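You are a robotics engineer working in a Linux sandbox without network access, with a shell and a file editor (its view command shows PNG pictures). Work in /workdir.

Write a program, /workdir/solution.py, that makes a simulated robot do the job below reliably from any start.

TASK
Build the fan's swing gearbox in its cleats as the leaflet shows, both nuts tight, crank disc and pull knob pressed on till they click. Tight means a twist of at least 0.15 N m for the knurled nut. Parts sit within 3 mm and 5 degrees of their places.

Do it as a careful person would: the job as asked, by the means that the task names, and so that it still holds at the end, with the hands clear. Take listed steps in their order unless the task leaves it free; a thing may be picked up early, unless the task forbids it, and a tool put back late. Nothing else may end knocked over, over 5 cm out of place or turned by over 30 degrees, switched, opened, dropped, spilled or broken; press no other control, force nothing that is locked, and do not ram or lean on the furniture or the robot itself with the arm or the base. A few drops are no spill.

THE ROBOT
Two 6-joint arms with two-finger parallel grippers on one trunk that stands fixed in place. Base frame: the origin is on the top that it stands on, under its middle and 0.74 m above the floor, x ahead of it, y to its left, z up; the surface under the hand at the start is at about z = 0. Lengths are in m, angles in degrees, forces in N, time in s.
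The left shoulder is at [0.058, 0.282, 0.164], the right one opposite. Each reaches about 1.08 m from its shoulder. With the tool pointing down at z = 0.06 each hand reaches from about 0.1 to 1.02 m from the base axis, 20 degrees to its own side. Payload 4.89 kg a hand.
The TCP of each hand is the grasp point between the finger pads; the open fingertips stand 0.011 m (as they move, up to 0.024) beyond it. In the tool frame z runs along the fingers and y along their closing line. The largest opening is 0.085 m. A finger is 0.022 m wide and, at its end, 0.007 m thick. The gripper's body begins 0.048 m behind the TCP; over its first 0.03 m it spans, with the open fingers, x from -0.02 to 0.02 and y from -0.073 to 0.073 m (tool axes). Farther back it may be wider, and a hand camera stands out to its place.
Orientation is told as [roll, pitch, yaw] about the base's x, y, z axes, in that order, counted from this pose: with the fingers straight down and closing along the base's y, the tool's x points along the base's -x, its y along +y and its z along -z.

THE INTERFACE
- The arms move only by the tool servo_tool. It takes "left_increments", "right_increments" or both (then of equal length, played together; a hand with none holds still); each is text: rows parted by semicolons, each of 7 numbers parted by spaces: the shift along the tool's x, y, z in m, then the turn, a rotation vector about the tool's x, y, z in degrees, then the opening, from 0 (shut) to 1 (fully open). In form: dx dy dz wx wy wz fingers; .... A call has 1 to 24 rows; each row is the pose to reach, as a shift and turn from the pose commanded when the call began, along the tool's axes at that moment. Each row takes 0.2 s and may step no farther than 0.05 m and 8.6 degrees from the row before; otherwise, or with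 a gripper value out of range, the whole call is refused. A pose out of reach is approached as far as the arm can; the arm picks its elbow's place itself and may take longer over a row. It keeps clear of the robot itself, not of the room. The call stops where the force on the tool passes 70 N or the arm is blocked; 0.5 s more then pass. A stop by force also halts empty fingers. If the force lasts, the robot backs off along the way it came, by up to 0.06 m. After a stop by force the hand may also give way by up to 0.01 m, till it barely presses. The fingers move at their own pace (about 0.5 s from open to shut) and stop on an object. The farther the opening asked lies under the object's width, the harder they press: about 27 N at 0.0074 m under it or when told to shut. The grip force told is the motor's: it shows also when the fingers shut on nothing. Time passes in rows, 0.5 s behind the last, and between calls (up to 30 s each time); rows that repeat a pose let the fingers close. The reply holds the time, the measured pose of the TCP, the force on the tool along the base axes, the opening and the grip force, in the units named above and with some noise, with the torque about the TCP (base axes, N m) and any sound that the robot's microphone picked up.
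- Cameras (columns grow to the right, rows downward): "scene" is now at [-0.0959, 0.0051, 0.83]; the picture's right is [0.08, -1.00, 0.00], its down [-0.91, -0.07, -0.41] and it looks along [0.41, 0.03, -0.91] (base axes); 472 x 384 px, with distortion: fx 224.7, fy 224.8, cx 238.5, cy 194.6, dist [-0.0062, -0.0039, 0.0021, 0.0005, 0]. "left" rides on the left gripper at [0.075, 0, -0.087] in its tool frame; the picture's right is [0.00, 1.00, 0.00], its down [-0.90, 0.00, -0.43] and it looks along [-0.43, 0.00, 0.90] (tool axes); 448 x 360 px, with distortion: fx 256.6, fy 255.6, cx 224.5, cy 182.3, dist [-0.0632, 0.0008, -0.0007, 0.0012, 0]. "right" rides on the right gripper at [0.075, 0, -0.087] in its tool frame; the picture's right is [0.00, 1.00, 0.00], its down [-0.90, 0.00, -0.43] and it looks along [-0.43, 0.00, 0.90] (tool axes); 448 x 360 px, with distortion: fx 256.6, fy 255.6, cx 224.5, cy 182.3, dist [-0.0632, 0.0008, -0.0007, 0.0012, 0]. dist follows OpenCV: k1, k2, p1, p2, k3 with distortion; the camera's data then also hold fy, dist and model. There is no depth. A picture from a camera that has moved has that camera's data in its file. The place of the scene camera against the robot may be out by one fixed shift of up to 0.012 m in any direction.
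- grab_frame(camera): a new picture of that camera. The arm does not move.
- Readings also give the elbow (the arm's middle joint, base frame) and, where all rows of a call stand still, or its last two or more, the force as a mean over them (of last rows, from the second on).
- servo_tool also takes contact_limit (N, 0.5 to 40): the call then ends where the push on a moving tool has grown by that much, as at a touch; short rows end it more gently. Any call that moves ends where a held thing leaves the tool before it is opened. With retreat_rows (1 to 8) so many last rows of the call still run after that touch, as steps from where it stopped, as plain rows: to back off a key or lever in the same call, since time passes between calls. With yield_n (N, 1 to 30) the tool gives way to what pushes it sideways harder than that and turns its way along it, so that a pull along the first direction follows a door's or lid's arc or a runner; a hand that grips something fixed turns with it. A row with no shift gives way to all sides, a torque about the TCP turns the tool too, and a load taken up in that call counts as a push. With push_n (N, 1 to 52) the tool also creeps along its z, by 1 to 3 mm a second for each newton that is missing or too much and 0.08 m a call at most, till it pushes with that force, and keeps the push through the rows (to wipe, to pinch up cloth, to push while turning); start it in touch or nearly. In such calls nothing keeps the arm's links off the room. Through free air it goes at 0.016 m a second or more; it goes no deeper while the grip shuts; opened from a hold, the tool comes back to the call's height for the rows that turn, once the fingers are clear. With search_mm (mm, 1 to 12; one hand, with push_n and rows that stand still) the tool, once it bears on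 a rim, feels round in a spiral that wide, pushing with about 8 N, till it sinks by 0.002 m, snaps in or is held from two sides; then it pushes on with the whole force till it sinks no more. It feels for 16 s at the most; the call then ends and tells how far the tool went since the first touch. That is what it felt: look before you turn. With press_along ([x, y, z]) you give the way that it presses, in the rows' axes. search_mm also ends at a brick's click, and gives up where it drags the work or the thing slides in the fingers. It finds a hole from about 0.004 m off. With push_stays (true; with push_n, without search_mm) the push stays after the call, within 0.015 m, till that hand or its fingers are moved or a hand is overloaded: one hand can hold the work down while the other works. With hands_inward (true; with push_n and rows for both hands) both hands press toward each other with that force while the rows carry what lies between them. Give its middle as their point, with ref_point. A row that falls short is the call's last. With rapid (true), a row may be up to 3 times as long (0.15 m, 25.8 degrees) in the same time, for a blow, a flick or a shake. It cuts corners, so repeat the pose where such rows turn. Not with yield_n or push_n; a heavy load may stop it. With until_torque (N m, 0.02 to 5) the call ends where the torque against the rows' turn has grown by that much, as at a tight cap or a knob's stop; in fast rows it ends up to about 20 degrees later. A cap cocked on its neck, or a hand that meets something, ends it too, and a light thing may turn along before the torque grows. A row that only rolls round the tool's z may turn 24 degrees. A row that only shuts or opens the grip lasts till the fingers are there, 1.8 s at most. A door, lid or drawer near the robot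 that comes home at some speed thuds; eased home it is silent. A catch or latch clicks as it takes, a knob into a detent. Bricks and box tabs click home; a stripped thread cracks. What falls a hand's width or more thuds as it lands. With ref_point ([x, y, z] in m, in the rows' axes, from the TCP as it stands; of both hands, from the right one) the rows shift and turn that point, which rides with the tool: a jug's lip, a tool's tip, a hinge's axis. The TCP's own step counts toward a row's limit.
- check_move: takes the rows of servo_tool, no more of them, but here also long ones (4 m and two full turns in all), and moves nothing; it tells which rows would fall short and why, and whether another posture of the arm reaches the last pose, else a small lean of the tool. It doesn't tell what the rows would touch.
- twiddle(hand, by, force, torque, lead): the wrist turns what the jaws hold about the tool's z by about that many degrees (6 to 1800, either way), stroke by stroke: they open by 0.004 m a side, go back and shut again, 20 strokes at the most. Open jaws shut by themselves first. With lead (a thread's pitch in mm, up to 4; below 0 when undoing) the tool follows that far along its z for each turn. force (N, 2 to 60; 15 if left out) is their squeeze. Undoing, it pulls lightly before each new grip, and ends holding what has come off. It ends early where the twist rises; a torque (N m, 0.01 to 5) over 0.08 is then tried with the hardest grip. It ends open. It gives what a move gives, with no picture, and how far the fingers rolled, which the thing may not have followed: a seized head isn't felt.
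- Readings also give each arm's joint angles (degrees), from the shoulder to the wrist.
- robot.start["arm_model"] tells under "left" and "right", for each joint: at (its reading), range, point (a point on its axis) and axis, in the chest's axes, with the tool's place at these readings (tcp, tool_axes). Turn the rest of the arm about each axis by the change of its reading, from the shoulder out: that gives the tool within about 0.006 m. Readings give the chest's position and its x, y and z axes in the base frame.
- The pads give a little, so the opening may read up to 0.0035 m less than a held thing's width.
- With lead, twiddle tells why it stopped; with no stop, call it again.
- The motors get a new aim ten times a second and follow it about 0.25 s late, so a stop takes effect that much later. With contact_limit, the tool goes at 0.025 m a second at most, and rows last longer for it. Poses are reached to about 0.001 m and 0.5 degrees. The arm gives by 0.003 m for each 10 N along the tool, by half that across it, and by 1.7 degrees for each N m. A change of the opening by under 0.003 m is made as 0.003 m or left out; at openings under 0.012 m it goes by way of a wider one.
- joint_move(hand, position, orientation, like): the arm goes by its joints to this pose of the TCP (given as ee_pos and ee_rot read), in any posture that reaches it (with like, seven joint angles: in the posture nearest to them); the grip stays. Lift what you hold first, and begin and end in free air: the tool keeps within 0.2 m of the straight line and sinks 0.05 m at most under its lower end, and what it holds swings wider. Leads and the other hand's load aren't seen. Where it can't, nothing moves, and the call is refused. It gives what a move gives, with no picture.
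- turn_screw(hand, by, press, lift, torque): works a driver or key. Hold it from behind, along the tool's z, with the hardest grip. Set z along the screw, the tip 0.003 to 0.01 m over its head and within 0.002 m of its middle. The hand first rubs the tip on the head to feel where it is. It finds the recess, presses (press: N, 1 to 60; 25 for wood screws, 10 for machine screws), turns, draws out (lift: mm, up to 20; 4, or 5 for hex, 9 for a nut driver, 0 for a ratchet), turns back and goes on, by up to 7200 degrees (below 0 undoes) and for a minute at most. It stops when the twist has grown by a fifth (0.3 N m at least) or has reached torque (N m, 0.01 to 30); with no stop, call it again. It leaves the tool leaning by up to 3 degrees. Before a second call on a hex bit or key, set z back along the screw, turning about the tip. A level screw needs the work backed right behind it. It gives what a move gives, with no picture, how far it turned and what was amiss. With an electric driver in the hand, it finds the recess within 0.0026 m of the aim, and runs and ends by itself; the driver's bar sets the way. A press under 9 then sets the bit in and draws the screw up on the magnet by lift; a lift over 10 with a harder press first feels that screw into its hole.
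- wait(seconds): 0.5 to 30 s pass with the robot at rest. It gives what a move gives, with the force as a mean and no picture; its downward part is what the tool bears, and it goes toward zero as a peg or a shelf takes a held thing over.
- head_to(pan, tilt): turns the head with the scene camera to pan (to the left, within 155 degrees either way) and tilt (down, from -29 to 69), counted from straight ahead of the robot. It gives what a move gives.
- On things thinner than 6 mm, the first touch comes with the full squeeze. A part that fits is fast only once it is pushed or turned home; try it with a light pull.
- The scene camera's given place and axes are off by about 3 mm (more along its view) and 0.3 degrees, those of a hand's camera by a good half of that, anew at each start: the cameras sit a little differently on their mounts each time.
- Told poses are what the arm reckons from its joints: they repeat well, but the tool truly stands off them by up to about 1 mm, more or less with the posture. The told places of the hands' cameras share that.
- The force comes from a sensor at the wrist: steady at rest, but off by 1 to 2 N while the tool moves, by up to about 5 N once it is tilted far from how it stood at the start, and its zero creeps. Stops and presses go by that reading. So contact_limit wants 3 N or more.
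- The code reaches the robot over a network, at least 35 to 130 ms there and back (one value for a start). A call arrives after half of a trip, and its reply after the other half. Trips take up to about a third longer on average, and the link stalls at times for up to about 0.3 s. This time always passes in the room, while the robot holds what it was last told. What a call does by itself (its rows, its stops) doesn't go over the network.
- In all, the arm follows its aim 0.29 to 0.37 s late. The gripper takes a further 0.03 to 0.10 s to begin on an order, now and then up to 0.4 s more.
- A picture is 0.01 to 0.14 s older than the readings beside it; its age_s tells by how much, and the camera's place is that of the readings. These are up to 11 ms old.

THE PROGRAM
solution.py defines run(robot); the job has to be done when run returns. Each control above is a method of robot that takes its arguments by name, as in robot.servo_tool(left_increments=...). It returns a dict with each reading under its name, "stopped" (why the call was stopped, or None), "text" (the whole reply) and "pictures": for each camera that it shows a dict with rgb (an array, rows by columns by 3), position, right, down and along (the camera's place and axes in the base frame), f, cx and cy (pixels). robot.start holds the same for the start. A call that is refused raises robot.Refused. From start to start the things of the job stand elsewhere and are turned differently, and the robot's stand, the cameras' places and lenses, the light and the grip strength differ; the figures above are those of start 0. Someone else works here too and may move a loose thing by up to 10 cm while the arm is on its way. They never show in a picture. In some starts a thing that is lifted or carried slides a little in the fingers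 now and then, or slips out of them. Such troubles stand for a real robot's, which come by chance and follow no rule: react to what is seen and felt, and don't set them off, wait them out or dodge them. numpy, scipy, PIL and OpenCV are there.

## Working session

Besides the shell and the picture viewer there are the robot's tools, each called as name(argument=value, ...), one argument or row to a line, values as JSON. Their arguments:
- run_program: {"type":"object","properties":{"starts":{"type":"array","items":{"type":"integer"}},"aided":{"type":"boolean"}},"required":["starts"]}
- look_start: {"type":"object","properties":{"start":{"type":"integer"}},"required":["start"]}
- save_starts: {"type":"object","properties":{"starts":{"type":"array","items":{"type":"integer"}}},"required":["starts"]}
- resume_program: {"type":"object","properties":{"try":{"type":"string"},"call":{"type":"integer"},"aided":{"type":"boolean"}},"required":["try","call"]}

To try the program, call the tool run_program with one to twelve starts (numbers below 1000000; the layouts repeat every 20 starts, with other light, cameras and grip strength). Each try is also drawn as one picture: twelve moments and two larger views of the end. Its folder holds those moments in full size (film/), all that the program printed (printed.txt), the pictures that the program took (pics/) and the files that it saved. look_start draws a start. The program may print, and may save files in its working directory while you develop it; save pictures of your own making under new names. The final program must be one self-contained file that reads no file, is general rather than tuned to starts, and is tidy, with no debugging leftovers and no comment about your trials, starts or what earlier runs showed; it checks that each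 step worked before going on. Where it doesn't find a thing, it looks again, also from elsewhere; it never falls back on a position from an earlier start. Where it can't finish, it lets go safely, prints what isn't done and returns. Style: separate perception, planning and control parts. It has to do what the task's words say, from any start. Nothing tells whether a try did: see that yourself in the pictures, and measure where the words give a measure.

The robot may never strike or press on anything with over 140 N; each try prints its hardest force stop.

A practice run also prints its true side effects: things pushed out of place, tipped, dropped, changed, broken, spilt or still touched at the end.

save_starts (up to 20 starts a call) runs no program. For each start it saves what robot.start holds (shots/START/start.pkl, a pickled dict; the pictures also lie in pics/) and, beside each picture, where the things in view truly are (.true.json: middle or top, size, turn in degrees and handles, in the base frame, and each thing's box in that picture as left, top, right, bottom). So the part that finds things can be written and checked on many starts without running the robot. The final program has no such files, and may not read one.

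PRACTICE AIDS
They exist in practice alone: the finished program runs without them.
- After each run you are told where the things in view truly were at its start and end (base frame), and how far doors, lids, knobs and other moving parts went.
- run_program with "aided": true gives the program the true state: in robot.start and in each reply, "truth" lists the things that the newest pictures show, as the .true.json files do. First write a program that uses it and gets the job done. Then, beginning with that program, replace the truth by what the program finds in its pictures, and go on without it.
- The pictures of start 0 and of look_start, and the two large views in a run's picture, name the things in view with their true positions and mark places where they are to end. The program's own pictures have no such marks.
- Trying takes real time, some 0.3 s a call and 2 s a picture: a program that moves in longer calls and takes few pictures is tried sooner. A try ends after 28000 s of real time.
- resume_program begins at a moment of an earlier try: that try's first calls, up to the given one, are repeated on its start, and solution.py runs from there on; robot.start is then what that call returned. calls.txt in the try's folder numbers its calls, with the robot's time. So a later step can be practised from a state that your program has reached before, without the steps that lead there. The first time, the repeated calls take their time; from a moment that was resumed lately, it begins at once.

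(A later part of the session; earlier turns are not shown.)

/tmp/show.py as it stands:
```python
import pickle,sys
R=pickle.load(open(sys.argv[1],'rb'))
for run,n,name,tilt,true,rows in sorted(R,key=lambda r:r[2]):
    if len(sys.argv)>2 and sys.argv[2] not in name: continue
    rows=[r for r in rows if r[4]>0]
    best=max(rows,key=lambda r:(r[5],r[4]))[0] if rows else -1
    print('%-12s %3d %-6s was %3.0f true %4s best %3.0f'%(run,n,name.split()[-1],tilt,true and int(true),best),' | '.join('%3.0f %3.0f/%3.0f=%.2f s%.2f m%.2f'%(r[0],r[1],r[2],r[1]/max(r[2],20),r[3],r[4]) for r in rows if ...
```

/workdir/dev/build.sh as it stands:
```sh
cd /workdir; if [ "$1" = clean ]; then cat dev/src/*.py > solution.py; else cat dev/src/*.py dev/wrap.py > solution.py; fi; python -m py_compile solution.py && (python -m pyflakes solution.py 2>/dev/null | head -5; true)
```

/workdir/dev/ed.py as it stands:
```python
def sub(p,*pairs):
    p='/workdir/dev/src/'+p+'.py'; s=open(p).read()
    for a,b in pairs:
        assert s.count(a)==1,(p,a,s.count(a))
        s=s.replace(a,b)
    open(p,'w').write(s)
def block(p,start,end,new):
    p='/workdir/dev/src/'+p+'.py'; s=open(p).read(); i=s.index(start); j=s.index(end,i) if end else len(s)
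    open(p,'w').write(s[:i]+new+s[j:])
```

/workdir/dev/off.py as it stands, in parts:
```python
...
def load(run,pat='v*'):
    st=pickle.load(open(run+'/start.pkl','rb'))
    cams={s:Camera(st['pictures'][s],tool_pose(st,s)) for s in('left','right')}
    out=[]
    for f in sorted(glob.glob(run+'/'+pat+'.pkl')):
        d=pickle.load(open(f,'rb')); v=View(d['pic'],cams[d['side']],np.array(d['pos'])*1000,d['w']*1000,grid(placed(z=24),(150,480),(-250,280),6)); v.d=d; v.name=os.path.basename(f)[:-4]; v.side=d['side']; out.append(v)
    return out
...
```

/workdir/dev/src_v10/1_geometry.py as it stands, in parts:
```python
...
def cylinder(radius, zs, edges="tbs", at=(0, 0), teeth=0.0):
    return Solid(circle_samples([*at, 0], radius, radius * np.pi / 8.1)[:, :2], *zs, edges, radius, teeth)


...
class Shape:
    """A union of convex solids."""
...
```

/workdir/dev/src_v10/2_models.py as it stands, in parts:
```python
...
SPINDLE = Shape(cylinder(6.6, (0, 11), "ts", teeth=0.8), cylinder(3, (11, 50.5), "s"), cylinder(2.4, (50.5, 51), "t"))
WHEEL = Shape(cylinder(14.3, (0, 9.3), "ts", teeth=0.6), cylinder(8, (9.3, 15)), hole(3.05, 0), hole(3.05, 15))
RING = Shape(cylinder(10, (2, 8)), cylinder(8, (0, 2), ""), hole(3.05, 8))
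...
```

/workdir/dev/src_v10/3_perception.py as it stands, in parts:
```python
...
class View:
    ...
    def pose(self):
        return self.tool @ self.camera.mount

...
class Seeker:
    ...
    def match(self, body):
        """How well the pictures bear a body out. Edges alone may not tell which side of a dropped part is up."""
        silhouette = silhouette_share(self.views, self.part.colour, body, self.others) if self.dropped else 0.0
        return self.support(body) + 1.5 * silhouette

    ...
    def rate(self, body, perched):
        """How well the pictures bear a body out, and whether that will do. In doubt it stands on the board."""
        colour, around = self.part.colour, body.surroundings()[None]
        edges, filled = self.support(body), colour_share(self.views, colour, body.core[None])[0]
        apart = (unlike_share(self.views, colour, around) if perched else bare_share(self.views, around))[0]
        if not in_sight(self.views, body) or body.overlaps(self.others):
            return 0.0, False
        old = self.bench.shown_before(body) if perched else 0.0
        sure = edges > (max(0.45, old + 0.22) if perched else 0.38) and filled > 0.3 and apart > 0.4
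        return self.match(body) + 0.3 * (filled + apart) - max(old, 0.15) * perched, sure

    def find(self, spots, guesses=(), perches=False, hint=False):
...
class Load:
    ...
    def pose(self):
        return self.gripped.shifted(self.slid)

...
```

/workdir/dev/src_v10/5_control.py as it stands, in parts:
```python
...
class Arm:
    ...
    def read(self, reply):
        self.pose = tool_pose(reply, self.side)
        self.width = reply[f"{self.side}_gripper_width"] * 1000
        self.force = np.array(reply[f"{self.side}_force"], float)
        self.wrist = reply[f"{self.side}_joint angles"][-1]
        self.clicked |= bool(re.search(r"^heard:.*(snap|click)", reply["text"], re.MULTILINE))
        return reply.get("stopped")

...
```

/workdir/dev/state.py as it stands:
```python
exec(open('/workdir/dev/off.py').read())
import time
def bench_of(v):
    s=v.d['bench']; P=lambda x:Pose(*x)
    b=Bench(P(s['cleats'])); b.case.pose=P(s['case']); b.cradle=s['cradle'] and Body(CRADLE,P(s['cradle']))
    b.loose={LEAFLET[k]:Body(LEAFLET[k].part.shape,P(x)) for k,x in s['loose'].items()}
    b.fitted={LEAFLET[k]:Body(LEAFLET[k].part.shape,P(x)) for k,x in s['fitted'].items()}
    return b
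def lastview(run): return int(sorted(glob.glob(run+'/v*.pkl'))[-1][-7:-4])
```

```bash
cd /workdir && python - <<'EOF'
exec(open('/workdir/dev/ed.py').read())
sub('2_models',('WHEEL = Shape(cylinder(14.3, (0, 9.3), "ts", teeth=0.6),','WHEEL = Shape(cylinder(14.3, (0, 9.3), teeth=0.6),'))
EOF
time OMP_NUM_THREADS=1 timeout 570 python dev/sides.py /tmp/sides1.pkl wheel; python /tmp/show.py /tmp/sides1.pkl wheel
```

```text
63
028_start8   130 wheel  was 141 true   86 best  -1 
028_start8   133 wheel  was 141 true   86 best  -1 
031_start29   89 wheel  was  90 true None best 180   0 203/480=0.42 s0.72 m1.89 | 180 241/319=0.76 s0.75 m2.34
031_start29   94 wheel  was  90 true None best 180   0 202/480=0.42 s0.72 m1.99 | 180 243/320=0.76 s0.78 m2.43
031_start29   99 wheel  was  90 true None best 180   0 201/480=0.42 s0.72 m1.98 | 180 248/319=0.78 s0.77 m2.44
031_start29  115 wheel  was  90 true None best 180   0 191/483=0.40 s0.73 m1.95 | 180 252/320=0.79 s0.77 m2.46
031_start29  120 wheel  was  90 true None best 180   0 196/480=0.41 s0.73 m1.97 | 180 239/320=0.75 s0.78 m2.42
031_start29  125 wheel  was  90 true None best 180   0 199/481=0.41 s0.73 m1.99 | 180 246/320=0.77 s0.77 m2.44
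031_start29  130 wheel  was  90 true None best 180   0 194/480=0.40 s0.72 m1.96 | 180 251/321=0.78 s0.77 m2.44
031_start29  135 wheel  was  90 true None best 180   0 195/481=0.40 s0.73 m1.97 | 180 245/320=0.77 s0.77 m2.44
031_start29  140 wheel  was  90 true None best 180   0 196/480=0.41 s0.73 m1.98 | 180 245/318=0.77 s0.78 m2.45
032_start42  130 wheel  was 180 true  0.0 best 180   0 319/482=0.66 s0.78 m2.32 | 180 192/319=0.60 s0.82 m2.34
032_start42  135 wheel  was  90 true   90 best  90   0 245/481=0.51 s0.66 m1.90 |  90 246/335=0.73 s0.72 m2.27 | 180 160/319=0.50 s0.77 m2.06
032_start42  140 wheel  was 180 true  0.0 best   0   0 337/482=0.70 s0.79 m2.38 | 180 198/318=0.62 s0.83 m2.37
032_start42  145 wheel  was  90 true   90 best  90   0 220/483=0.46 s0.68 m1.89 |  90 293/366=0.80 s0.75 m2.41 | 180 150/319=0.47 s0.73 m2.00
032_start47  104 wheel  was  25 true   29 best 180   0 226/451=0.50 s0.85 m2.14 | 180 162/292=0.56 s0.82 m2.18
032_start51  162 wheel  was 180 true  0.0 best   0   0 350/480=0.73 s0.78 m2.39 | 180 198/319=0.62 s0.82 m2.35
032_start51  167 wheel  was  90 true   90 best  90   0 215/486=0.44 s0.70 m1.93 |  90 294/391=0.75 s0.81 m2.42 | 180 141/319=0.44 s0.74 m1.99
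033_start63  110 wheel  was 180 true None best 180   0 353/456=0.77 s0.77 m2.40 | 180 228/306=0.75 s0.80 m2.43
033_start63  115 wheel  was  90 true None best  90   0 236/485=0.49 s0.73 m2.05 |  90 328/398=0.82 s0.82 m2.49 | 180 168/323=0.52 s0.75 m2.12
041_start107 106 wheel  was 180 true None best 180   0 314/480=0.65 s0.78 m2.33 | 180 187/319=0.59 s0.83 m2.34
041_start107 122 wheel  was 180 true None best 180   0 318/480=0.66 s0.79 m2.35 | 180 198/319=0.62 s0.83 m2.36
041_start107 129 wheel  was 180 true None best 180   0 315/483=0.65 s0.77 m2.30 | 180 185/319=0.58 s0.81 m2.31
041_start107 134 wheel  was  90 true None best  90   0 219/480=0.46 s0.66 m1.88 |  90 275/370=0.74 s0.78 m2.40 | 180 144/318=0.45 s0.74 m2.00
041_start107 137 wheel  was  90 true None best  90   0 217/484=0.45 s0.66 m1.86 |  90 277/370=0.75 s0.79 m2.41 | 180 152/319=0.48 s0.73 m2.01
041_start107 140 wheel  was  90 true None best  90   0 213/484=0.44 s0.66 m1.85 |  90 277/368=0.75 s0.78 m2.40 | 180 155/320=0.49 s0.73 m2.02
041_start107 143 wheel  was  90 true None best  90   0 217/484=0.45 s0.66 m1.86 |  90 288/370=0.78 s0.79 m2.43 | 180 157/321=0.49 s0.73 m2.01
041_start107 146 wheel  was  90 true None best  90   0 222/484=0.46 s0.67 m1.89 |  90 274/368=0.74 s0.79 m2.41 | 180 155/320=0.49 s0.73 m2.03
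041_start107 149 wheel  was  90 true None best  90   0 203/482=0.42 s0.67 m1.86 |  90 278/370=0.75 s0.79 m2.41 | 180 159/320=0.50 s0.71 m2.00
042_start112  89 wheel  was 180 true None best   0   0 314/483=0.65 s0.79 m2.33 | 180 182/319=0.57 s0.81 m2.30
042_start112  94 wheel  was  90 true None best  90   0 217/482=0.45 s0.67 m1.89 |  90 285/370=0.77 s0.78 m2.43 | 180 153/318=0.48 s0.74 m2.03
042_start112  99 wheel  was 180 true None best   0   0 331/483=0.69 s0.78 m2.35 | 180 183/318=0.58 s0.82 m2.32
042_start112 104 wheel  was  90 true None best  90   0 203/483=0.42 s0.69 m1.89 |  90 289/368=0.79 s0.74 m2.38 | 180 134/319=0.42 s0.73 m1.93
033_start63  120 wheel  was   0 true None best   0   0 390/483=0.81 s0.79 m2.48 | 180 217/320=0.68 s0.82 m2.41
041_start90   72 wheel  was   0 true None best   0   0 360/489=0.74 s0.79 m2.41 | 180 196/325=0.60 s0.81 m2.32
032_start41   77 wheel  was   0 true  0.0 best 180   0 331/468=0.71 s0.77 m2.33 | 180 204/308=0.66 s0.80 m2.35
031_start22   72 wheel  was   0 true None best   0   0 317/476=0.67 s0.77 m2.31 | 180 186/315=0.59 s0.80 m2.31
028_start10   79 wheel  was   0 true  0.0 best   0   0 359/488=0.74 s0.79 m2.40 | 180 202/325=0.62 s0.82 m2.34
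042_start118  72 wheel  was   0 true None best   0   0 373/489=0.76 s0.79 m2.43 | 180 204/324=0.63 s0.80 m2.32
042_start119  72 wheel  was   0 true None best 180   0 330/488=0.68 s0.78 m2.32 | 180 193/324=0.60 s0.82 m2.33
028_start9    72 wheel  was   0 true  0.0 best   0   0 369/491=0.75 s0.79 m2.42 | 180 195/325=0.60 s0.79 m2.29
033_start55   72 wheel  was   0 true None best   0   0 369/490=0.75 s0.79 m2.42 | 180 210/323=0.65 s0.82 m2.39
030_start8    72 wheel  was   0 true  0.0 best   0   0 383/490=0.78 s0.79 m2.44 | 180 209/325=0.64 s0.80 m2.34
033_start56   89 wheel  was   0 true None best   0   0 353/488=0.72 s0.79 m2.40 | 180 188/324=0.58 s0.80 m2.29
033_start61   82 wheel  was   0 true None best   0   0 373/488=0.76 s0.80 m2.45 | 180 203/324=0.63 s0.82 m2.36
031_start26   84 wheel  was   0 true None best 180   0 357/490=0.73 s0.79 m2.40 | 180 215/324=0.66 s0.82 m2.40
041_start105  77 wheel  was   0 true None best   0   0 378/490=0.77 s0.80 m2.45 | 180 209/325=0.64 s0.84 m2.39
041_start108  72 wheel  was   0 true None best   0   0 349/489=0.71 s0.79 m2.39 | 180 202/324=0.62 s0.81 m2.34
033_start54   72 wheel  was   0 true None best   0   0 363/490=0.74 s0.78 m2.39 | 180 203/324=0.63 s0.81 m2.35
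042_start114  72 wheel  was   0 true None best   0   0 379/489=0.77 s0.79 m2.45 | 180 212/324=0.65 s0.81 m2.36
033_start57   72 wheel  was   0 true None best   0   0 381/489=0.78 s0.79 m2.46 | 180 218/324=0.67 s0.82 m2.41
033_start60   80 wheel  was   0 true None best   0   0 368/490=0.75 s0.79 m2.41 | 180 198/324=0.61 s0.82 m2.34
041_start100  72 wheel  was   0 true None best 180   0 295/487=0.61 s0.78 m2.25 | 180 186/322=0.58 s0.81 m2.28
033_start59   72 wheel  was   0 true None best   0   0 272/487=0.56 s0.78 m2.21 | 180 167/325=0.51 s0.81 m2.20
042_start107  88 wheel  was   0 true None best   0   0 330/488=0.68 s0.79 m2.34 | 180 185/324=0.57 s0.82 m2.29
041_start103  90 wheel  was   0 true None best   0   0 344/489=0.70 s0.79 m2.38 | 180 190/323=0.59 s0.82 m2.31
032_start42  114 wheel  was   0 true  0.0 best   0   0 329/486=0.68 s0.79 m2.35 | 180 193/323=0.60 s0.81 m2.31
042_start115  72 wheel  was   0 true None best   0   0 357/488=0.73 s0.79 m2.41 | 180 186/324=0.57 s0.81 m2.30
028_start8    72 wheel  was   0 true  0.0 best   0   0 384/489=0.78 s0.79 m2.44 | 180 209/323=0.65 s0.82 m2.36
041_start110  72 wheel  was   0 true None best   0   0 334/488=0.68 s0.79 m2.35 | 180 195/325=0.60 s0.81 m2.31
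031_start27   72 wheel  was   0 true None best   0   0 338/489=0.69 s0.78 m2.36 | 180 188/323=0.58 s0.81 m2.30
041_start101  82 wheel  was   0 true None best   0   0 385/488=0.79 s0.80 m2.47 | 180 208/324=0.64 s0.82 m2.36
042_start147  75 wheel  was   0 true None best   0   0 363/489=0.74 s0.79 m2.41 | 180 212/324=0.65 s0.82 m2.38
real	4m21.978s
user	8m28.869s
sys	0m0.521s
```

```bash
cd /workdir && python - <<'EOF'
exec(open('/workdir/dev/ed.py').read())
sub('3_perception',
('''        """How well the pictures bear a body out, and whether that will do. In doubt it stands on the board."""
''','''        """How well the pictures bear a body out, and whether that will do.

        In doubt it is on the board, and not upside down.
        """
'''),
('''        return self.match(body) + 0.3 * (filled + apart) - max(old, 0.15) * perched, sure
''','''        doubt = max(old, 0.15) * perched + 0.08 * (body.pose.tilt > 150)
        return self.match(body) + 0.3 * (filled + apart) - doubt, sure
'''))
EOF
sed -i 's/\[:30\]\]/[:int(os.environ.get("N",30))]]/' dev/sides.py
time N=16 OMP_NUM_THREADS=1 python dev/sides.py /tmp/sides2.pkl knob,disc,gear,spindle,ring,block,cover
```

```text
226
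Still running in the background as job /tmp/bash_jobs.1000/453562177955 (pid 14184).
```

```bash
cd /workdir && cat > /tmp/show2.py <<'EOF'
import pickle,sys,collections,numpy as np
R=pickle.load(open(sys.argv[1],'rb'))
M=collections.defaultdict(list)
for run,n,name,tilt,true,rows in sorted(R,key=lambda r:r[2]):
    rows=[r for r in rows if r[4]>0]
    rows.sort(key=lambda r:(r[5],r[4]),reverse=True)
    if tilt<5 and not (true and true>5):
        up=[r for r in rows if r[0]<5]; oth=[r for r in rows if r[0]>=5]
        if up and oth: M[name].append((round(up[0][4]-oth[0][4],2),round(oth[0][0])))
        elif not up: print('no upright',run,n,name)
        else: M[name].append((9,0))
    else:
        print('%-12s %3d %-7s was %3.0f true %4s'%(run,n,name.split()[-1],tilt,true and int(true)),' | '.join('%3.0f e%.2f m%.2f %d'%(r[0],r[1]/max(r[2],20),r[4],r[5]) for r in rows[:2]))
for k,v in M.items(): print(k,sorted(v)[:6])
EOF
python /tmp/show2.py /tmp/sides2.pkl | awk 'NR%3==0 || /\[/'
```

```text
028_start2   100 block   was  55 true   55  90 e0.40 m1.65 1
028_start3    56 block   was  23 true   23  90 e0.35 m1.68 0 |  90 e0.34 m1.59 0
028_start3    75 block   was  23 true   23  90 e0.45 m1.74 1 |  90 e0.41 m1.70 1
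030_start2    69 block   was  17 true   18  90 e0.41 m1.78 0
030_start2   110 block   was  90 true   90  90 e0.70 m2.54 1 |  90 e0.42 m1.83 1
030_start5    63 block   was   0 true  180   0 e0.81 m2.62 1 |  90 e0.56 m2.28 1
032_start42   68 block   was   0 true  180   0 e0.79 m2.58 1 |  90 e0.67 m2.44 1
032_start50   74 block   was  90 true   90  90 e0.71 m2.53 1 |   0 e0.40 m2.17 1
028_start9   119 ring    was  13 true  169 
030_start8   114 ring    was  31 true   32   0 e0.53 m2.05 1 |  90 e0.43 m1.75 1
030_start9   101 ring    was  86 true   78 
030_start8   148 cover   was  24 true   25   0 e0.16 m1.73 0 |  90 e0.15 m1.58 0
032_start40  140 cover   was   0 true  180   0 e0.52 m2.27 1 |  89 e0.37 m1.77 0
032_start40  180 cover   was   0 true  180   0 e0.51 m2.24 1 |  90 e0.46 m1.92 1
032_start40  219 cover   was   0 true  180   0 e0.51 m2.23 1 |  90 e0.46 m1.92 1
032_start51  247 cover   was  10 true   11 
030_start14  149 disc    was 161 true  161 162 e0.69 m2.13 1 |   0 e0.45 m1.97 1
030_start8   257 disc    was   9 true    8 
032_start47  202 disc    was  45 true   44  47 e0.46 m2.17 1 |   0 e0.45 m2.04 1
030_start2   141 gear    was  17 true   17 116 e0.53 m1.81 0
030_start6    68 gear    was 105 true  105 
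032_start44   91 gear    was  33 true   33 116 e0.45 m2.13 1 |   0 e0.32 m1.99 0
028_start15   79 spindle was  96 true   94  96 e0.69 m2.27 1 |   0 e0.31 m1.17 0
028_start6   132 spindle was  96 true   94  96 e0.66 m2.09 1 |   0 e0.37 m1.34 0
030_start2   180 spindle was  93 true   90   0 e0.24 m1.05 0
030_start2   192 spindle was  94 true   90   0 e0.24 m0.98 0
030_start2   204 spindle was  92 true   90 
030_start3   149 spindle was 167 true  118   0 e0.42 m1.57 1
030_start3   161 spindle was 161 true  118   0 e0.47 m1.54 1
030_start3   173 spindle was 170 true  118   0 e0.45 m1.54 1
030_start6   112 spindle was  91 true   94  96 e0.26 m1.16 0 |   0 e0.15 m0.56 0
030_start7    86 spindle was 150 true   58   0 e0.34 m1.29 0
030_start7    98 spindle was 153 true   61   0 e0.28 m1.27 0
030_start7   110 spindle was 162 true   61   0 e0.28 m1.18 0
030_start14  190 knob    was  82 true   81  82 e0.65 m2.54 1 | 180 e0.32 m1.58 0
030_start15  170 knob    was  82 true   81  82 e0.78 m2.74 1 |   0 e0.28 m1.52 0
032_start44  288 knob    was  82 true   81  82 e0.63 m2.54 1 | 180 e0.38 m1.70 0
032_start51  356 knob    was  82 true   81  82 e0.63 m2.59 1 | 180 e0.29 m1.47 0
bearing block [(np.float64(0.12), 90), (np.float64(0.17), 90), (np.float64(0.2), 90), (np.float64(0.22), 90), (np.float64(0.23), 90), (np.float64(0.24), 90)]
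clutch ring [(np.float64(0.83), 90), (np.float64(0.88), 90), (np.float64(0.9), 90), (np.float64(0.9), 90), (np.float64(0.97), 90), (np.float64(0.97), 90)]
cover [(np.float64(0.93), 90), (np.float64(1.01), 90), (np.float64(1.02), 90), (np.float64(1.07), 89), (np.float64(1.1), 90), (np.float64(1.1), 90)]
crank disc [(np.float64(0.27), 49), (np.float64(0.27), 50), (np.float64(0.3), 49), (np.float64(0.34), 50), (np.float64(0.34), 50), (np.float64(0.35), 49)]
large crank gear [(np.float64(0.73), 116), (np.float64(0.74), 116), (np.float64(0.75), 116), (np.float64(0.75), 116), (np.float64(0.76), 116), (np.float64(0.76), 116)]
pinion spindle [(np.float64(0.5), 96), (np.float64(0.53), 96), (np.float64(0.55), 96), (np.float64(0.59), 96), (np.float64(0.64), 96), (np.float64(0.65), 96)]
pull knob [(np.float64(0.73), 180), (np.float64(0.83), 180), (np.float64(0.85), 180), (np.float64(0.87), 180), (np.float64(0.87), 180), (np.float64(0.9), 180)]
```

```bash
cd /workdir && awk 'length>120' dev/src/*.py; rm -rf dev/src_v10; cp -r dev/src dev/src_v10; sh dev/build.sh
```

```text
(no output)
```

run_program(
  starts=[120,121,122,123,124,125,126,128,129,130,131,132],
)

```text
start 120: the program ran to its end; ended at 1237 s after 1002 calls; force stops 0; side effects: none; picture: runs/043_start120/film.png
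truly, at the start (base frame, m): worm shaft middle [0.227, 0.085, 0.039], turned -90.0 degrees; bearing block middle [0.207, 0.15, 0.03], turned -90.0 degrees; bearing block middle [0.262, 0.15, 0.03], turned -90.0 degrees; large crank gear middle [0.322, 0.09, 0.047], turned -90.0 degrees; pinion spindle middle [0.327, 0.16, 0.05], turned -90.0 degrees; worm wheel middle [0.217, 0.22, 0.032], turned -90.0 degrees; clutch ring middle [0.287, 0.22, 0.028], turned -90.0 degrees; gearbox cover middle [0.317, -0.185, 0.039], turned -90.0 degrees; knurled nut middle [0.207, -0.285, 0.031], turned -90.0 degrees; knurled nut middle [0.267, -0.285, 0.031], turned -90.0 degrees; crank disc middle [0.217, -0.16, 0.035], turned -90.0 degrees; pull knob middle [0.217, -0.22, 0.04], turned -90.0 degrees; leaflet middle [0.599, -0.051, 0.133], turned -91.0 degrees; blue job board middle [0.327, -0.035, 0.02], turned -90.0 degrees
truly, at the end (base frame, m): worm shaft middle [0.241, -0.003, 0.044], turned -89.0 degrees; bearing block middle [0.223, -0.004, 0.053], turned -89.0 degrees; bearing block middle [0.26, -0.004, 0.053], turned -89.0 degrees; large crank gear middle [0.242, -0.053, 0.053], turned -88.0 degrees; pinion spindle middle [0.242, -0.025, 0.055], turned -89.0 degrees; worm wheel middle [0.242, -0.025, 0.047], turned -89.0 degrees; clutch ring middle [0.242, -0.025, 0.058], turned -89.0 degrees; gearbox cover middle [0.242, -0.035, 0.051], turned -90.0 degrees; knurled nut middle [0.241, 0.02, 0.072], turned -124.0 degrees; knurled nut middle [0.242, -0.09, 0.072], turned -122.0 degrees; crank disc middle [0.242, -0.053, 0.077], turned -89.0 degrees; pull knob middle [0.242, -0.025, 0.086], turned -90.0 degrees; blue work shorts middle [0.49, -0.547, 0.004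], its own corners (two of the hem, then the upper outer ends) [[0.254, -0.363, 0.002], [0.253, -0.374, 0.008], [0.731, -0.492, 0.007], [0.731, -0.488, -0.002]], the middle of its top edge [0.73, -0.687, 0.0], 53% lying open; leaflet middle [0.599, -0.051, 0.133], turned -91.0 degrees; blue job board middle [0.327, -0.035, 0.02], turned -90.0 degrees; gear case middle [0.242, -0.035, 0.05], turned -90.0 degrees
The gearbox is built.
 real 1425 cpu 69

start 121: the program ran to its end; ended at 1236 s after 1037 calls; force stops 0; side effects: none; picture: runs/043_start121/film.png
truly, at the start (base frame, m): worm shaft middle [0.227, 0.185, 0.039], turned -90.0 degrees; bearing block middle [0.262, 0.25, 0.03], turned -90.0 degrees; large crank gear middle [0.322, 0.19, 0.047], turned -90.0 degrees; pinion spindle middle [0.327, 0.26, 0.05], turned -90.0 degrees; worm wheel middle [0.217, 0.32, 0.032], turned -90.0 degrees; clutch ring middle [0.287, 0.32, 0.028], turned -90.0 degrees; gearbox cover middle [0.317, -0.085, 0.039], turned -90.0 degrees; knurled nut middle [0.207, -0.185, 0.031], turned -90.0 degrees; knurled nut middle [0.267, -0.185, 0.031], turned -90.0 degrees; crank disc middle [0.217, -0.06, 0.035], turned -90.0 degrees; pull knob middle [0.217, -0.12, 0.04], turned -90.0 degrees; leaflet middle [0.601, 0.048, 0.133], turned -91.0 degrees; blue job board middle [0.327, 0.065, 0.02], turned -90.0 degrees; gear case middle [0.242, 0.065, 0.05], turned -90.0 degrees
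truly, at the end (base frame, m): worm shaft middle [0.241, 0.097, 0.044], turned -90.0 degrees; bearing block middle [0.223, 0.097, 0.053], turned -90.0 degrees; bearing block middle [0.261, 0.097, 0.053], turned -90.0 degrees; large crank gear middle [0.242, 0.047, 0.053], turned -90.0 degrees; pinion spindle middle [0.242, 0.075, 0.055], turned -90.0 degrees; worm wheel middle [0.242, 0.075, 0.047], turned -90.0 degrees; clutch ring middle [0.242, 0.075, 0.058], turned -90.0 degrees; gearbox cover middle [0.242, 0.065, 0.051], turned -90.0 degrees; knurled nut middle [0.242, 0.12, 0.072], turned -118.0 degrees; knurled nut middle [0.242, 0.01, 0.072], turned -123.0 degrees; crank disc middle [0.242, 0.047, 0.077], turned -91.0 degrees; pull knob middle [0.242, 0.075, 0.086], turned -90.0 degrees; blue work shorts middle [0.49, -0.447, 0.004], its own corners (two of the hem, then the upper outer ends) [[0.254, -0.263, 0.002], [0.253, -0.274, 0.008], [0.731, -0.392, 0.007], [0.731, -0.388, -0.002]], the middle of its top edge [0.73, -0.587, 0.0], 53% lying open; leaflet middle [0.601, 0.048, 0.133], turned -91.0 degrees; blue job board middle [0.327, 0.065, 0.02], turned -90.0 degrees; gear case middle [0.242, 0.065, 0.05], turned -90.0 degrees
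The gearbox is built.
 real 1415 cpu 72

start 122: the program ran to its end; ended at 1374 s after 837 calls; force stops 0; side effects: none; picture: runs/043_start122/film.png
truly, at the start (base frame, m): worm shaft middle [0.227, 0.135, 0.039], turned -90.0 degrees; bearing block middle [0.207, 0.2, 0.03], turned -90.0 degrees; bearing block middle [0.262, 0.2, 0.03], turned -90.0 degrees; large crank gear middle [0.322, 0.14, 0.047], turned -90.0 degrees; pinion spindle middle [0.327, 0.21, 0.05], turned -90.0 degrees; worm wheel middle [0.217, 0.27, 0.032], turned -90.0 degrees; clutch ring middle [0.287, 0.27, 0.028], turned -90.0 degrees; gearbox cover middle [0.317, -0.135, 0.039], turned -90.0 degrees; knurled nut middle [0.207, -0.235, 0.031], turned -90.0 degrees; knurled nut middle [0.267, -0.235, 0.031], turned -90.0 degrees; crank disc middle [0.217, -0.11, 0.035], turned -90.0 degrees; pull knob middle [0.217, -0.17, 0.04], turned -90.0 degrees; leaflet middle [0.602, 0.016, 0.133], turned -90.0 degrees; blue job board middle [0.327, 0.015, 0.02], turned -90.0 degrees; gear case middle [0.242, 0.015, 0.05], turned -90.0 degrees
truly, at the end (base frame, m): worm shaft middle [0.242, 0.047, 0.044], turned -90.0 degrees; bearing block middle [0.223, 0.047, 0.053], turned -90.0 degrees; bearing block middle [0.261, 0.047, 0.053], turned -90.0 degrees; large crank gear middle [0.243, -0.002, 0.053], turned -89.0 degrees; pinion spindle middle [0.242, 0.026, 0.055], turned -90.0 degrees; worm wheel middle [0.242, 0.026, 0.047], turned -86.0 degrees; clutch ring middle [0.242, 0.026, 0.058], turned -90.0 degrees; gearbox cover middle [0.242, 0.016, 0.051], turned -90.0 degrees; knurled nut middle [0.242, 0.07, 0.072], turned -127.0 degrees; knurled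 nut middle [0.242, -0.04, 0.072], turned -124.0 degrees; crank disc middle [0.243, -0.002, 0.077], turned -91.0 degrees; pull knob middle [0.242, 0.026, 0.086], turned -90.0 degrees; blue work shorts middle [0.49, -0.497, 0.004], its own corners (two of the hem, then the upper outer ends) [[0.254, -0.313, 0.002], [0.253, -0.324, 0.008], [0.731, -0.442, 0.007], [0.731, -0.438, -0.002]], the middle of its top edge [0.73, -0.637, 0.0], 53% lying open; leaflet middle [0.602, 0.016, 0.133], turned -90.0 degrees; blue job board middle [0.327, 0.015, 0.02], turned -90.0 degrees; gear case middle [0.242, 0.015, 0.05], turned -90.0 degrees
The gearbox is built.
 real 1567 cpu 146

start 123: the program ran to its end; ended at 1435 s after 1378 calls; force stops 0; side effects: none; picture: runs/043_start123/film.png
truly, at the start (base frame, m): worm shaft middle [0.177, 0.135, 0.039], turned -90.0 degrees; bearing block middle [0.157, 0.2, 0.03], turned -90.0 degrees; bearing block middle [0.212, 0.2, 0.03], turned -90.0 degrees; large crank gear middle [0.272, 0.14, 0.047], turned -90.0 degrees; worm wheel middle [0.167, 0.27, 0.032], turned -90.0 degrees; clutch ring middle [0.237, 0.27, 0.028], turned -90.0 degrees; gearbox cover middle [0.267, -0.135, 0.039], turned -90.0 degrees; knurled nut middle [0.157, -0.235, 0.031], turned -90.0 degrees; knurled nut middle [0.217, -0.235, 0.031], turned -90.0 degrees; crank disc middle [0.167, -0.11, 0.035], turned -90.0 degrees; pull knob middle [0.167, -0.17, 0.04], turned -90.0 degrees; leaflet middle [0.547, 0.015, 0.133], turned -90.0 degrees; blue job board middle [0.277, 0.015, 0.02], turned -90.0 degrees
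truly, at the end (base frame, m): worm shaft middle [0.193, 0.047, 0.044], turned -91.0 degrees; bearing block middle [0.174, 0.047, 0.053], turned -90.0 degrees; bearing block middle [0.212, 0.046, 0.053], turned -90.0 degrees; large crank gear middle [0.192, -0.003, 0.053], turned -91.0 degrees; pinion spindle middle [0.192, 0.025, 0.055], turned -91.0 degrees; worm wheel middle [0.192, 0.026, 0.047], turned -79.0 degrees; clutch ring middle [0.192, 0.025, 0.058], turned -91.0 degrees; gearbox cover middle [0.192, 0.015, 0.051], turned -91.0 degrees; knurled nut middle [0.193, 0.07, 0.072], turned -121.0 degrees; knurled nut middle [0.192, -0.04, 0.072], turned -121.0 degrees; crank disc middle [0.192, -0.003, 0.077], turned -90.0 degrees; pull knob middle [0.192, 0.025, 0.086], turned -90.0 degrees; blue work shorts middle [0.44, -0.497, 0.004], its own corners (two of the hem, then the upper outer ends) [[0.204, -0.313, 0.002], [0.203, -0.324, 0.008], [0.681, -0.442, 0.007], [0.681, -0.438, -0.002]], the middle of its top edge [0.68, -0.637, 0.0], 53% lying open; leaflet middle [0.547, 0.015, 0.133], turned -90.0 degrees; blue job board middle [0.277, 0.015, 0.02], turned -90.0 degrees
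The gearbox is built.
 real 1588 cpu 114

start 124: the program ran to its end; ended at 1288 s after 967 calls; force stops 0; side effects: none; picture: runs/043_start124/film.png
truly, at the start (base frame, m): worm shaft middle [0.227, 0.085, 0.039], turned -90.0 degrees; bearing block middle [0.207, 0.15, 0.03], turned -90.0 degrees; bearing block middle [0.262, 0.15, 0.03], turned -90.0 degrees; large crank gear middle [0.322, 0.09, 0.047], turned -90.0 degrees; worm wheel middle [0.217, 0.22, 0.032], turned -90.0 degrees; clutch ring middle [0.287, 0.22, 0.028], turned -90.0 degrees; gearbox cover middle [0.317, -0.185, 0.039], turned -90.0 degrees; knurled nut middle [0.207, -0.285, 0.031], turned -90.0 degrees; knurled nut middle [0.267, -0.285, 0.031], turned -90.0 degrees; crank disc middle [0.217, -0.16, 0.035], turned -90.0 degrees; pull knob middle [0.217, -0.22, 0.04], turned -90.0 degrees; leaflet middle [0.597, -0.035, 0.133], turned -90.0 degrees; blue job board middle [0.327, -0.035, 0.02], turned -90.0 degrees
truly, at the end (base frame, m): worm shaft middle [0.242, -0.003, 0.044], turned -90.0 degrees; bearing block middle [0.261, -0.004, 0.053], turned -90.0 degrees; bearing block middle [0.223, -0.003, 0.053], turned -90.0 degrees; large crank gear middle [0.242, -0.053, 0.053], turned -90.0 degrees; pinion spindle middle [0.242, -0.025, 0.055], turned -90.0 degrees; worm wheel middle [0.242, -0.025, 0.047], turned -91.0 degrees; clutch ring middle [0.242, -0.024, 0.058], turned -91.0 degrees; gearbox cover middle [0.241, -0.035, 0.051], turned -90.0 degrees; knurled nut middle [0.242, 0.02, 0.072], turned -123.0 degrees; knurled nut middle [0.242, -0.09, 0.072], turned -121.0 degrees; crank disc middle [0.242, -0.053, 0.077], turned -90.0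 degrees; pull knob middle [0.242, -0.025, 0.086], turned -90.0 degrees; blue work shorts middle [0.49, -0.547, 0.004], its own corners (two of the hem, then the upper outer ends) [[0.254, -0.363, 0.002], [0.253, -0.374, 0.008], [0.731, -0.492, 0.007], [0.731, -0.488, -0.002]], the middle of its top edge [0.73, -0.687, 0.0], 53% lying open; leaflet middle [0.597, -0.035, 0.133], turned -90.0 degrees; blue job board middle [0.327, -0.035, 0.02], turned -90.0 degrees; gear case middle [0.242, -0.035, 0.05], turned -90.0 degrees
The gearbox is built.
 real 1419 cpu 68

start 125: the program ran to its end; ended at 1554 s after 1320 calls; force stops 0; side effects: none; picture: runs/043_start125/film.png
truly, at the start (base frame, m): worm shaft middle [0.177, 0.135, 0.039], turned -90.0 degrees; large crank gear middle [0.272, 0.14, 0.047], turned -90.0 degrees; gearbox cover middle [0.267, -0.135, 0.039], turned -90.0 degrees; knurled nut middle [0.157, -0.235, 0.031], turned -90.0 degrees; knurled nut middle [0.217, -0.235, 0.031], turned -90.0 degrees; crank disc middle [0.167, -0.11, 0.035], turned -90.0 degrees; pull knob middle [0.167, -0.17, 0.04], turned -90.0 degrees; leaflet middle [0.547, 0.015, 0.133], turned -90.0 degrees; blue job board middle [0.277, 0.015, 0.02], turned -90.0 degrees; gear case middle [0.192, 0.015, 0.05], turned -90.0 degrees
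truly, at the end (base frame, m): worm shaft middle [0.193, 0.047, 0.044], turned -91.0 degrees; bearing block middle [0.174, 0.047, 0.053], turned -91.0 degrees; bearing block middle [0.211, 0.047, 0.053], turned -90.0 degrees; large crank gear middle [0.192, -0.003, 0.053], turned -90.0 degrees; pinion spindle middle [0.192, 0.025, 0.055], turned -91.0 degrees; worm wheel middle [0.192, 0.025, 0.047], turned -91.0 degrees; clutch ring middle [0.192, 0.025, 0.058], turned -91.0 degrees; gearbox cover middle [0.193, 0.015, 0.051], turned -90.0 degrees; knurled nut middle [0.193, 0.07, 0.072], turned -130.0 degrees; knurled nut middle [0.192, -0.04, 0.072], turned -123.0 degrees; crank disc middle [0.192, -0.003, 0.077], turned -91.0 degrees; pull knob middle [0.192, 0.025, 0.086], turned -90.0 degrees; blue work shorts middle [0.44, -0.497, 0.004], its own corners (two of the hem, then the upper outer ends) [[0.204, -0.313, 0.002], [0.203, -0.324, 0.008], [0.681, -0.442, 0.007], [0.681, -0.438, -0.002]], the middle of its top edge [0.68, -0.637, 0.0], 53% lying open; leaflet middle [0.547, 0.015, 0.133], turned -90.0 degrees; blue job board middle [0.277, 0.015, 0.02], turned -90.0 degrees
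The gearbox is built.
 real 1764 cpu 75

start 126: the program ran to its end; ended at 1269 s after 979 calls; force stops 0; side effects: none; picture: runs/043_start126/film.png
truly, at the start (base frame, m): worm shaft middle [0.227, 0.085, 0.039], turned -90.0 degrees; bearing block middle [0.207, 0.15, 0.03], turned -90.0 degrees; bearing block middle [0.262, 0.15, 0.03], turned -90.0 degrees; large crank gear middle [0.322, 0.09, 0.047], turned -90.0 degrees; pinion spindle middle [0.327, 0.16, 0.05], turned -90.0 degrees; worm wheel middle [0.217, 0.22, 0.032], turned -90.0 degrees; clutch ring middle [0.287, 0.22, 0.028], turned -90.0 degrees; gearbox cover middle [0.317, -0.185, 0.039], turned -90.0 degrees; knurled nut middle [0.207, -0.285, 0.031], turned -90.0 degrees; knurled nut middle [0.267, -0.285, 0.031], turned -90.0 degrees; crank disc middle [0.217, -0.16, 0.035], turned -90.0 degrees; pull knob middle [0.217, -0.22, 0.04], turned -90.0 degrees; leaflet middle [0.597, -0.035, 0.133], turned -90.0 degrees; blue job board middle [0.327, -0.035, 0.02], turned -90.0 degrees
truly, at the end (base frame, m): worm shaft middle [0.242, -0.004, 0.044], turned -90.0 degrees; bearing block middle [0.224, -0.004, 0.053], turned -90.0 degrees; bearing block middle [0.261, -0.003, 0.053], turned -90.0 degrees; large crank gear middle [0.242, -0.053, 0.053], turned -91.0 degrees; pinion spindle middle [0.242, -0.025, 0.055], turned -90.0 degrees; worm wheel middle [0.242, -0.025, 0.047], turned -90.0 degrees; clutch ring middle [0.242, -0.025, 0.058], turned -90.0 degrees; gearbox cover middle [0.242, -0.036, 0.051], turned -90.0 degrees; knurled nut middle [0.242, 0.02, 0.072], turned -124.0 degrees; knurled nut middle [0.243, -0.09, 0.072], turned -120.0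 degrees; crank disc middle [0.242, -0.053, 0.077], turned -89.0 degrees; pull knob middle [0.242, -0.025, 0.086], turned -90.0 degrees; blue work shorts middle [0.49, -0.547, 0.004], its own corners (two of the hem, then the upper outer ends) [[0.254, -0.363, 0.002], [0.253, -0.374, 0.008], [0.731, -0.492, 0.007], [0.731, -0.488, -0.002]], the middle of its top edge [0.73, -0.687, 0.0], 53% lying open; leaflet middle [0.597, -0.035, 0.133], turned -90.0 degrees; blue job board middle [0.327, -0.035, 0.02], turned -90.0 degrees; gear case middle [0.242, -0.035, 0.05], turned -90.0 degrees
The gearbox is built.
 real 1455 cpu 70

start 128: the program ran to its end; ended at 1266 s after 991 calls; force stops 0; side effects: none; picture: runs/043_start128/film.png
truly, at the start (base frame, m): worm shaft middle [0.227, 0.085, 0.039], turned -90.0 degrees; bearing block middle [0.207, 0.15, 0.03], turned -90.0 degrees; bearing block middle [0.262, 0.15, 0.03], turned -90.0 degrees; large crank gear middle [0.322, 0.09, 0.047], turned -90.0 degrees; pinion spindle middle [0.327, 0.16, 0.05], turned -90.0 degrees; worm wheel middle [0.217, 0.22, 0.032], turned -90.0 degrees; clutch ring middle [0.287, 0.22, 0.028], turned -90.0 degrees; gearbox cover middle [0.317, -0.185, 0.039], turned -90.0 degrees; knurled nut middle [0.207, -0.285, 0.031], turned -90.0 degrees; knurled nut middle [0.267, -0.285, 0.031], turned -90.0 degrees; crank disc middle [0.217, -0.16, 0.035], turned -90.0 degrees; pull knob middle [0.217, -0.22, 0.04], turned -90.0 degrees; leaflet middle [0.597, -0.035, 0.133], turned -90.0 degrees
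truly, at the end (base frame, m): worm shaft middle [0.244, -0.004, 0.044], turned -90.0 degrees; bearing block middle [0.224, -0.003, 0.053], turned -90.0 degrees; bearing block middle [0.262, -0.003, 0.053], turned -90.0 degrees; large crank gear middle [0.242, -0.053, 0.053], turned -92.0 degrees; pinion spindle middle [0.242, -0.025, 0.055], turned -90.0 degrees; worm wheel middle [0.243, -0.025, 0.047], turned -92.0 degrees; clutch ring middle [0.243, -0.025, 0.058], turned -92.0 degrees; gearbox cover middle [0.243, -0.035, 0.051], turned -90.0 degrees; knurled nut middle [0.243, 0.02, 0.072], turned -123.0 degrees; knurled nut middle [0.242, -0.09, 0.072], turned -122.0 degrees; crank disc middle [0.242, -0.053, 0.077], turned -90.0 degrees; pull knob middle [0.242, -0.025, 0.086], turned -90.0 degrees; blue work shorts middle [0.49, -0.547, 0.004], its own corners (two of the hem, then the upper outer ends) [[0.254, -0.363, 0.002], [0.253, -0.374, 0.008], [0.731, -0.492, 0.007], [0.731, -0.488, -0.002]], the middle of its top edge [0.73, -0.687, 0.0], 53% lying open; leaflet middle [0.597, -0.035, 0.133], turned -90.0 degrees; blue job board middle [0.327, -0.035, 0.02], turned -90.0 degrees; gear case middle [0.242, -0.035, 0.05], turned -90.0 degrees
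The gearbox is built.
 real 1418 cpu 70

start 129: the program ran to its end; ended at 1454 s after 1107 calls; force stops 0; side effects: none; picture: runs/043_start129/film.png
truly, at the start (base frame, m): worm shaft middle [0.227, 0.085, 0.039], turned -90.0 degrees; bearing block middle [0.207, 0.15, 0.03], turned -90.0 degrees; bearing block middle [0.262, 0.15, 0.03], turned -90.0 degrees; large crank gear middle [0.322, 0.09, 0.047], turned -90.0 degrees; pinion spindle middle [0.327, 0.16, 0.05], turned -90.0 degrees; worm wheel middle [0.217, 0.22, 0.032], turned -90.0 degrees; clutch ring middle [0.287, 0.22, 0.028], turned -90.0 degrees; gearbox cover middle [0.317, -0.185, 0.039], turned -90.0 degrees; knurled nut middle [0.207, -0.285, 0.031], turned -90.0 degrees; knurled nut middle [0.267, -0.285, 0.031], turned -90.0 degrees; crank disc middle [0.217, -0.16, 0.035], turned -90.0 degrees; pull knob middle [0.217, -0.22, 0.04], turned -90.0 degrees; leaflet middle [0.597, -0.035, 0.133], turned -90.0 degrees; blue job board middle [0.327, -0.035, 0.02], turned -90.0 degrees
truly, at the end (base frame, m): worm shaft middle [0.242, -0.004, 0.044], turned -91.0 degrees; gearbox cover middle [0.242, -0.035, 0.051], turned -90.0 degrees; knurled nut middle [0.243, 0.02, 0.072], turned -129.0 degrees; knurled nut middle [0.242, -0.09, 0.072], turned -121.0 degrees; crank disc middle [0.242, -0.053, 0.077], turned -90.0 degrees; pull knob middle [0.242, -0.025, 0.086], turned -59.0 degrees; blue work shorts middle [0.49, -0.547, 0.004], its own corners (two of the hem, then the upper outer ends) [[0.254, -0.363, 0.002], [0.253, -0.374, 0.008], [0.731, -0.492, 0.007], [0.731, -0.488, -0.002]], the middle of its top edge [0.73, -0.687, 0.0], 53% lying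 open; leaflet middle [0.597, -0.035, 0.133], turned -90.0 degrees; blue job board middle [0.327, -0.035, 0.02], turned -90.0 degrees; gear case middle [0.242, -0.035, 0.05], turned -90.0 degrees
The gearbox is built.
 real 1585 cpu 142

start 130: the program ran to its end; ended at 1253 s after 973 calls; force stops 0; side effects: none; picture: runs/043_start130/film.png
truly, at the start (base frame, m): worm shaft middle [0.227, 0.085, 0.039], turned -90.0 degrees; bearing block middle [0.207, 0.15, 0.03], turned -90.0 degrees; bearing block middle [0.262, 0.15, 0.03], turned -90.0 degrees; large crank gear middle [0.322, 0.09, 0.047], turned -90.0 degrees; pinion spindle middle [0.327, 0.16, 0.05], turned -90.0 degrees; worm wheel middle [0.217, 0.22, 0.032], turned -90.0 degrees; clutch ring middle [0.287, 0.22, 0.028], turned -90.0 degrees; gearbox cover middle [0.317, -0.185, 0.039], turned -90.0 degrees; knurled nut middle [0.207, -0.285, 0.031], turned -90.0 degrees; knurled nut middle [0.267, -0.285, 0.031], turned -90.0 degrees; crank disc middle [0.217, -0.16, 0.035], turned -90.0 degrees; pull knob middle [0.217, -0.22, 0.04], turned -90.0 degrees; leaflet middle [0.597, -0.035, 0.133], turned -90.0 degrees; blue job board middle [0.327, -0.035, 0.02], turned -90.0 degrees
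truly, at the end (base frame, m): worm shaft middle [0.243, -0.003, 0.044], turned -90.0 degrees; bearing block middle [0.223, -0.003, 0.053], turned -90.0 degrees; bearing block middle [0.261, -0.003, 0.053], turned -90.0 degrees; large crank gear middle [0.242, -0.052, 0.053], turned -91.0 degrees; pinion spindle middle [0.242, -0.025, 0.055], turned -91.0 degrees; worm wheel middle [0.242, -0.025, 0.047], turned -91.0 degrees; clutch ring middle [0.242, -0.025, 0.058], turned -91.0 degrees; gearbox cover middle [0.243, -0.034, 0.051], turned -90.0 degrees; knurled nut middle [0.242, 0.02, 0.072], turned -124.0 degrees; knurled nut middle [0.242, -0.09, 0.072], turned -123.0 degrees; crank disc middle [0.242, -0.052, 0.077], turned -89.0 degrees; pull knob middle [0.242, -0.025, 0.086], turned -90.0 degrees; blue work shorts middle [0.49, -0.547, 0.004], its own corners (two of the hem, then the upper outer ends) [[0.254, -0.363, 0.002], [0.253, -0.374, 0.008], [0.731, -0.492, 0.007], [0.731, -0.488, -0.002]], the middle of its top edge [0.73, -0.687, 0.0], 53% lying open; leaflet middle [0.597, -0.035, 0.133], turned -90.0 degrees; blue job board middle [0.327, -0.035, 0.02], turned -90.0 degrees; gear case middle [0.242, -0.035, 0.05], turned -90.0 degrees
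The gearbox is built.
 real 1404 cpu 69

start 131: the program ran to its end; ended at 1243 s after 1010 calls; force stops 0; side effects: none; picture: runs/043_start131/film.png
truly, at the start (base frame, m): worm shaft middle [0.227, 0.085, 0.039], turned -90.0 degrees; bearing block middle [0.262, 0.15, 0.03], turned -90.0 degrees; large crank gear middle [0.322, 0.09, 0.047], turned -90.0 degrees; pinion spindle middle [0.327, 0.16, 0.05], turned -90.0 degrees; worm wheel middle [0.217, 0.22, 0.032], turned -90.0 degrees; clutch ring middle [0.287, 0.22, 0.028], turned -90.0 degrees; gearbox cover middle [0.317, -0.185, 0.039], turned -90.0 degrees; knurled nut middle [0.207, -0.285, 0.031], turned -90.0 degrees; knurled nut middle [0.267, -0.285, 0.031], turned -90.0 degrees; crank disc middle [0.217, -0.16, 0.035], turned -90.0 degrees; pull knob middle [0.217, -0.22, 0.04], turned -90.0 degrees; leaflet middle [0.597, -0.035, 0.133], turned -90.0 degrees; blue work shorts middle [0.49, -0.547, 0.004], its own corners (two of the hem, then the upper outer ends) [[0.254, -0.363, 0.002], [0.253, -0.374, 0.008], [0.731, -0.492, 0.007], [0.731, -0.488, -0.002]], the middle of its top edge [0.73, -0.687, 0.0], 53% lying open
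truly, at the end (base frame, m): worm shaft middle [0.242, -0.003, 0.044], turned -90.0 degrees; bearing block middle [0.223, -0.003, 0.053], turned -90.0 degrees; bearing block middle [0.261, -0.003, 0.053], turned -89.0 degrees; large crank gear middle [0.242, -0.053, 0.053], turned -90.0 degrees; pinion spindle middle [0.242, -0.024, 0.055], turned -91.0 degrees; worm wheel middle [0.242, -0.025, 0.047], turned -90.0 degrees; clutch ring middle [0.242, -0.025, 0.058], turned -90.0 degrees; gearbox cover middle [0.242, -0.034, 0.051], turned -90.0 degrees; knurled nut middle [0.242, 0.02, 0.072], turned -121.0 degrees; knurled nut middle [0.242, -0.09, 0.072], turned -120.0 degrees; crank disc middle [0.242, -0.053, 0.077], turned -89.0 degrees; pull knob middle [0.242, -0.024, 0.086], turned -90.0 degrees; blue work shorts middle [0.49, -0.547, 0.004], its own corners (two of the hem, then the upper outer ends) [[0.254, -0.363, 0.002], [0.253, -0.374, 0.008], [0.731, -0.492, 0.007], [0.731, -0.488, -0.002]], the middle of its top edge [0.73, -0.687, 0.0], 53% lying open; leaflet middle [0.597, -0.035, 0.133], turned -90.0 degrees; blue job board middle [0.327, -0.035, 0.02], turned -90.0 degrees; gear case middle [0.242, -0.035, 0.05], turned -90.0 degrees
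The gearbox is built.
 real 1405 cpu 69

start 132: the program ran to its end; ended at 1351 s after 1010 calls; force stops 0; side effects: none; picture: runs/043_start132/film.png
truly, at the start (base frame, m): worm shaft middle [0.227, 0.085, 0.039], turned -90.0 degrees; large crank gear middle [0.322, 0.09, 0.047], turned -90.0 degrees; worm wheel middle [0.217, 0.22, 0.032], turned -90.0 degrees; gearbox cover middle [0.317, -0.185, 0.039], turned -90.0 degrees; knurled nut middle [0.207, -0.285, 0.031], turned -90.0 degrees; knurled nut middle [0.267, -0.285, 0.031], turned -90.0 degrees; crank disc middle [0.217, -0.16, 0.035], turned -90.0 degrees; leaflet middle [0.597, -0.035, 0.133], turned -90.0 degrees; blue work shorts middle [0.49, -0.546, 0.004], its own corners (two of the hem, then the upper outer ends) [[0.254, -0.363, 0.002], [0.253, -0.374, 0.008], [0.731, -0.492, 0.007], [0.731, -0.488, -0.002]], the middle of its top edge [0.731, -0.687, 0.0], 53% lying open; blue job board middle [0.327, -0.035, 0.02], turned -90.0 degrees
truly, at the end (base frame, m): worm shaft middle [0.242, -0.003, 0.044], turned -90.0 degrees; bearing block middle [0.224, -0.003, 0.053], turned -90.0 degrees; bearing block middle [0.261, -0.003, 0.053], turned -90.0 degrees; large crank gear middle [0.243, -0.053, 0.053], turned -91.0 degrees; pinion spindle middle [0.242, -0.025, 0.055], turned -90.0 degrees; worm wheel middle [0.242, -0.025, 0.047], turned -90.0 degrees; clutch ring middle [0.243, -0.025, 0.058], turned -90.0 degrees; gearbox cover middle [0.242, -0.035, 0.051], turned -90.0 degrees; knurled nut middle [0.242, 0.02, 0.072], turned -123.0 degrees; knurled nut middle [0.243, -0.09, 0.072], turned -116.0 degrees; crank disc middle [0.242, -0.053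, 0.077], turned -90.0 degrees; pull knob middle [0.242, -0.025, 0.086], turned -90.0 degrees; blue work shorts middle [0.49, -0.546, 0.004], its own corners (two of the hem, then the upper outer ends) [[0.254, -0.363, 0.002], [0.253, -0.374, 0.008], [0.731, -0.492, 0.007], [0.731, -0.488, -0.002]], the middle of its top edge [0.731, -0.687, 0.0], 53% lying open; leaflet middle [0.597, -0.035, 0.133], turned -90.0 degrees; blue job board middle [0.327, -0.035, 0.02], turned -90.0 degrees; gear case middle [0.242, -0.035, 0.05], turned -90.0 degrees
The gearbox is built.
 real 1539 cpu 71
```

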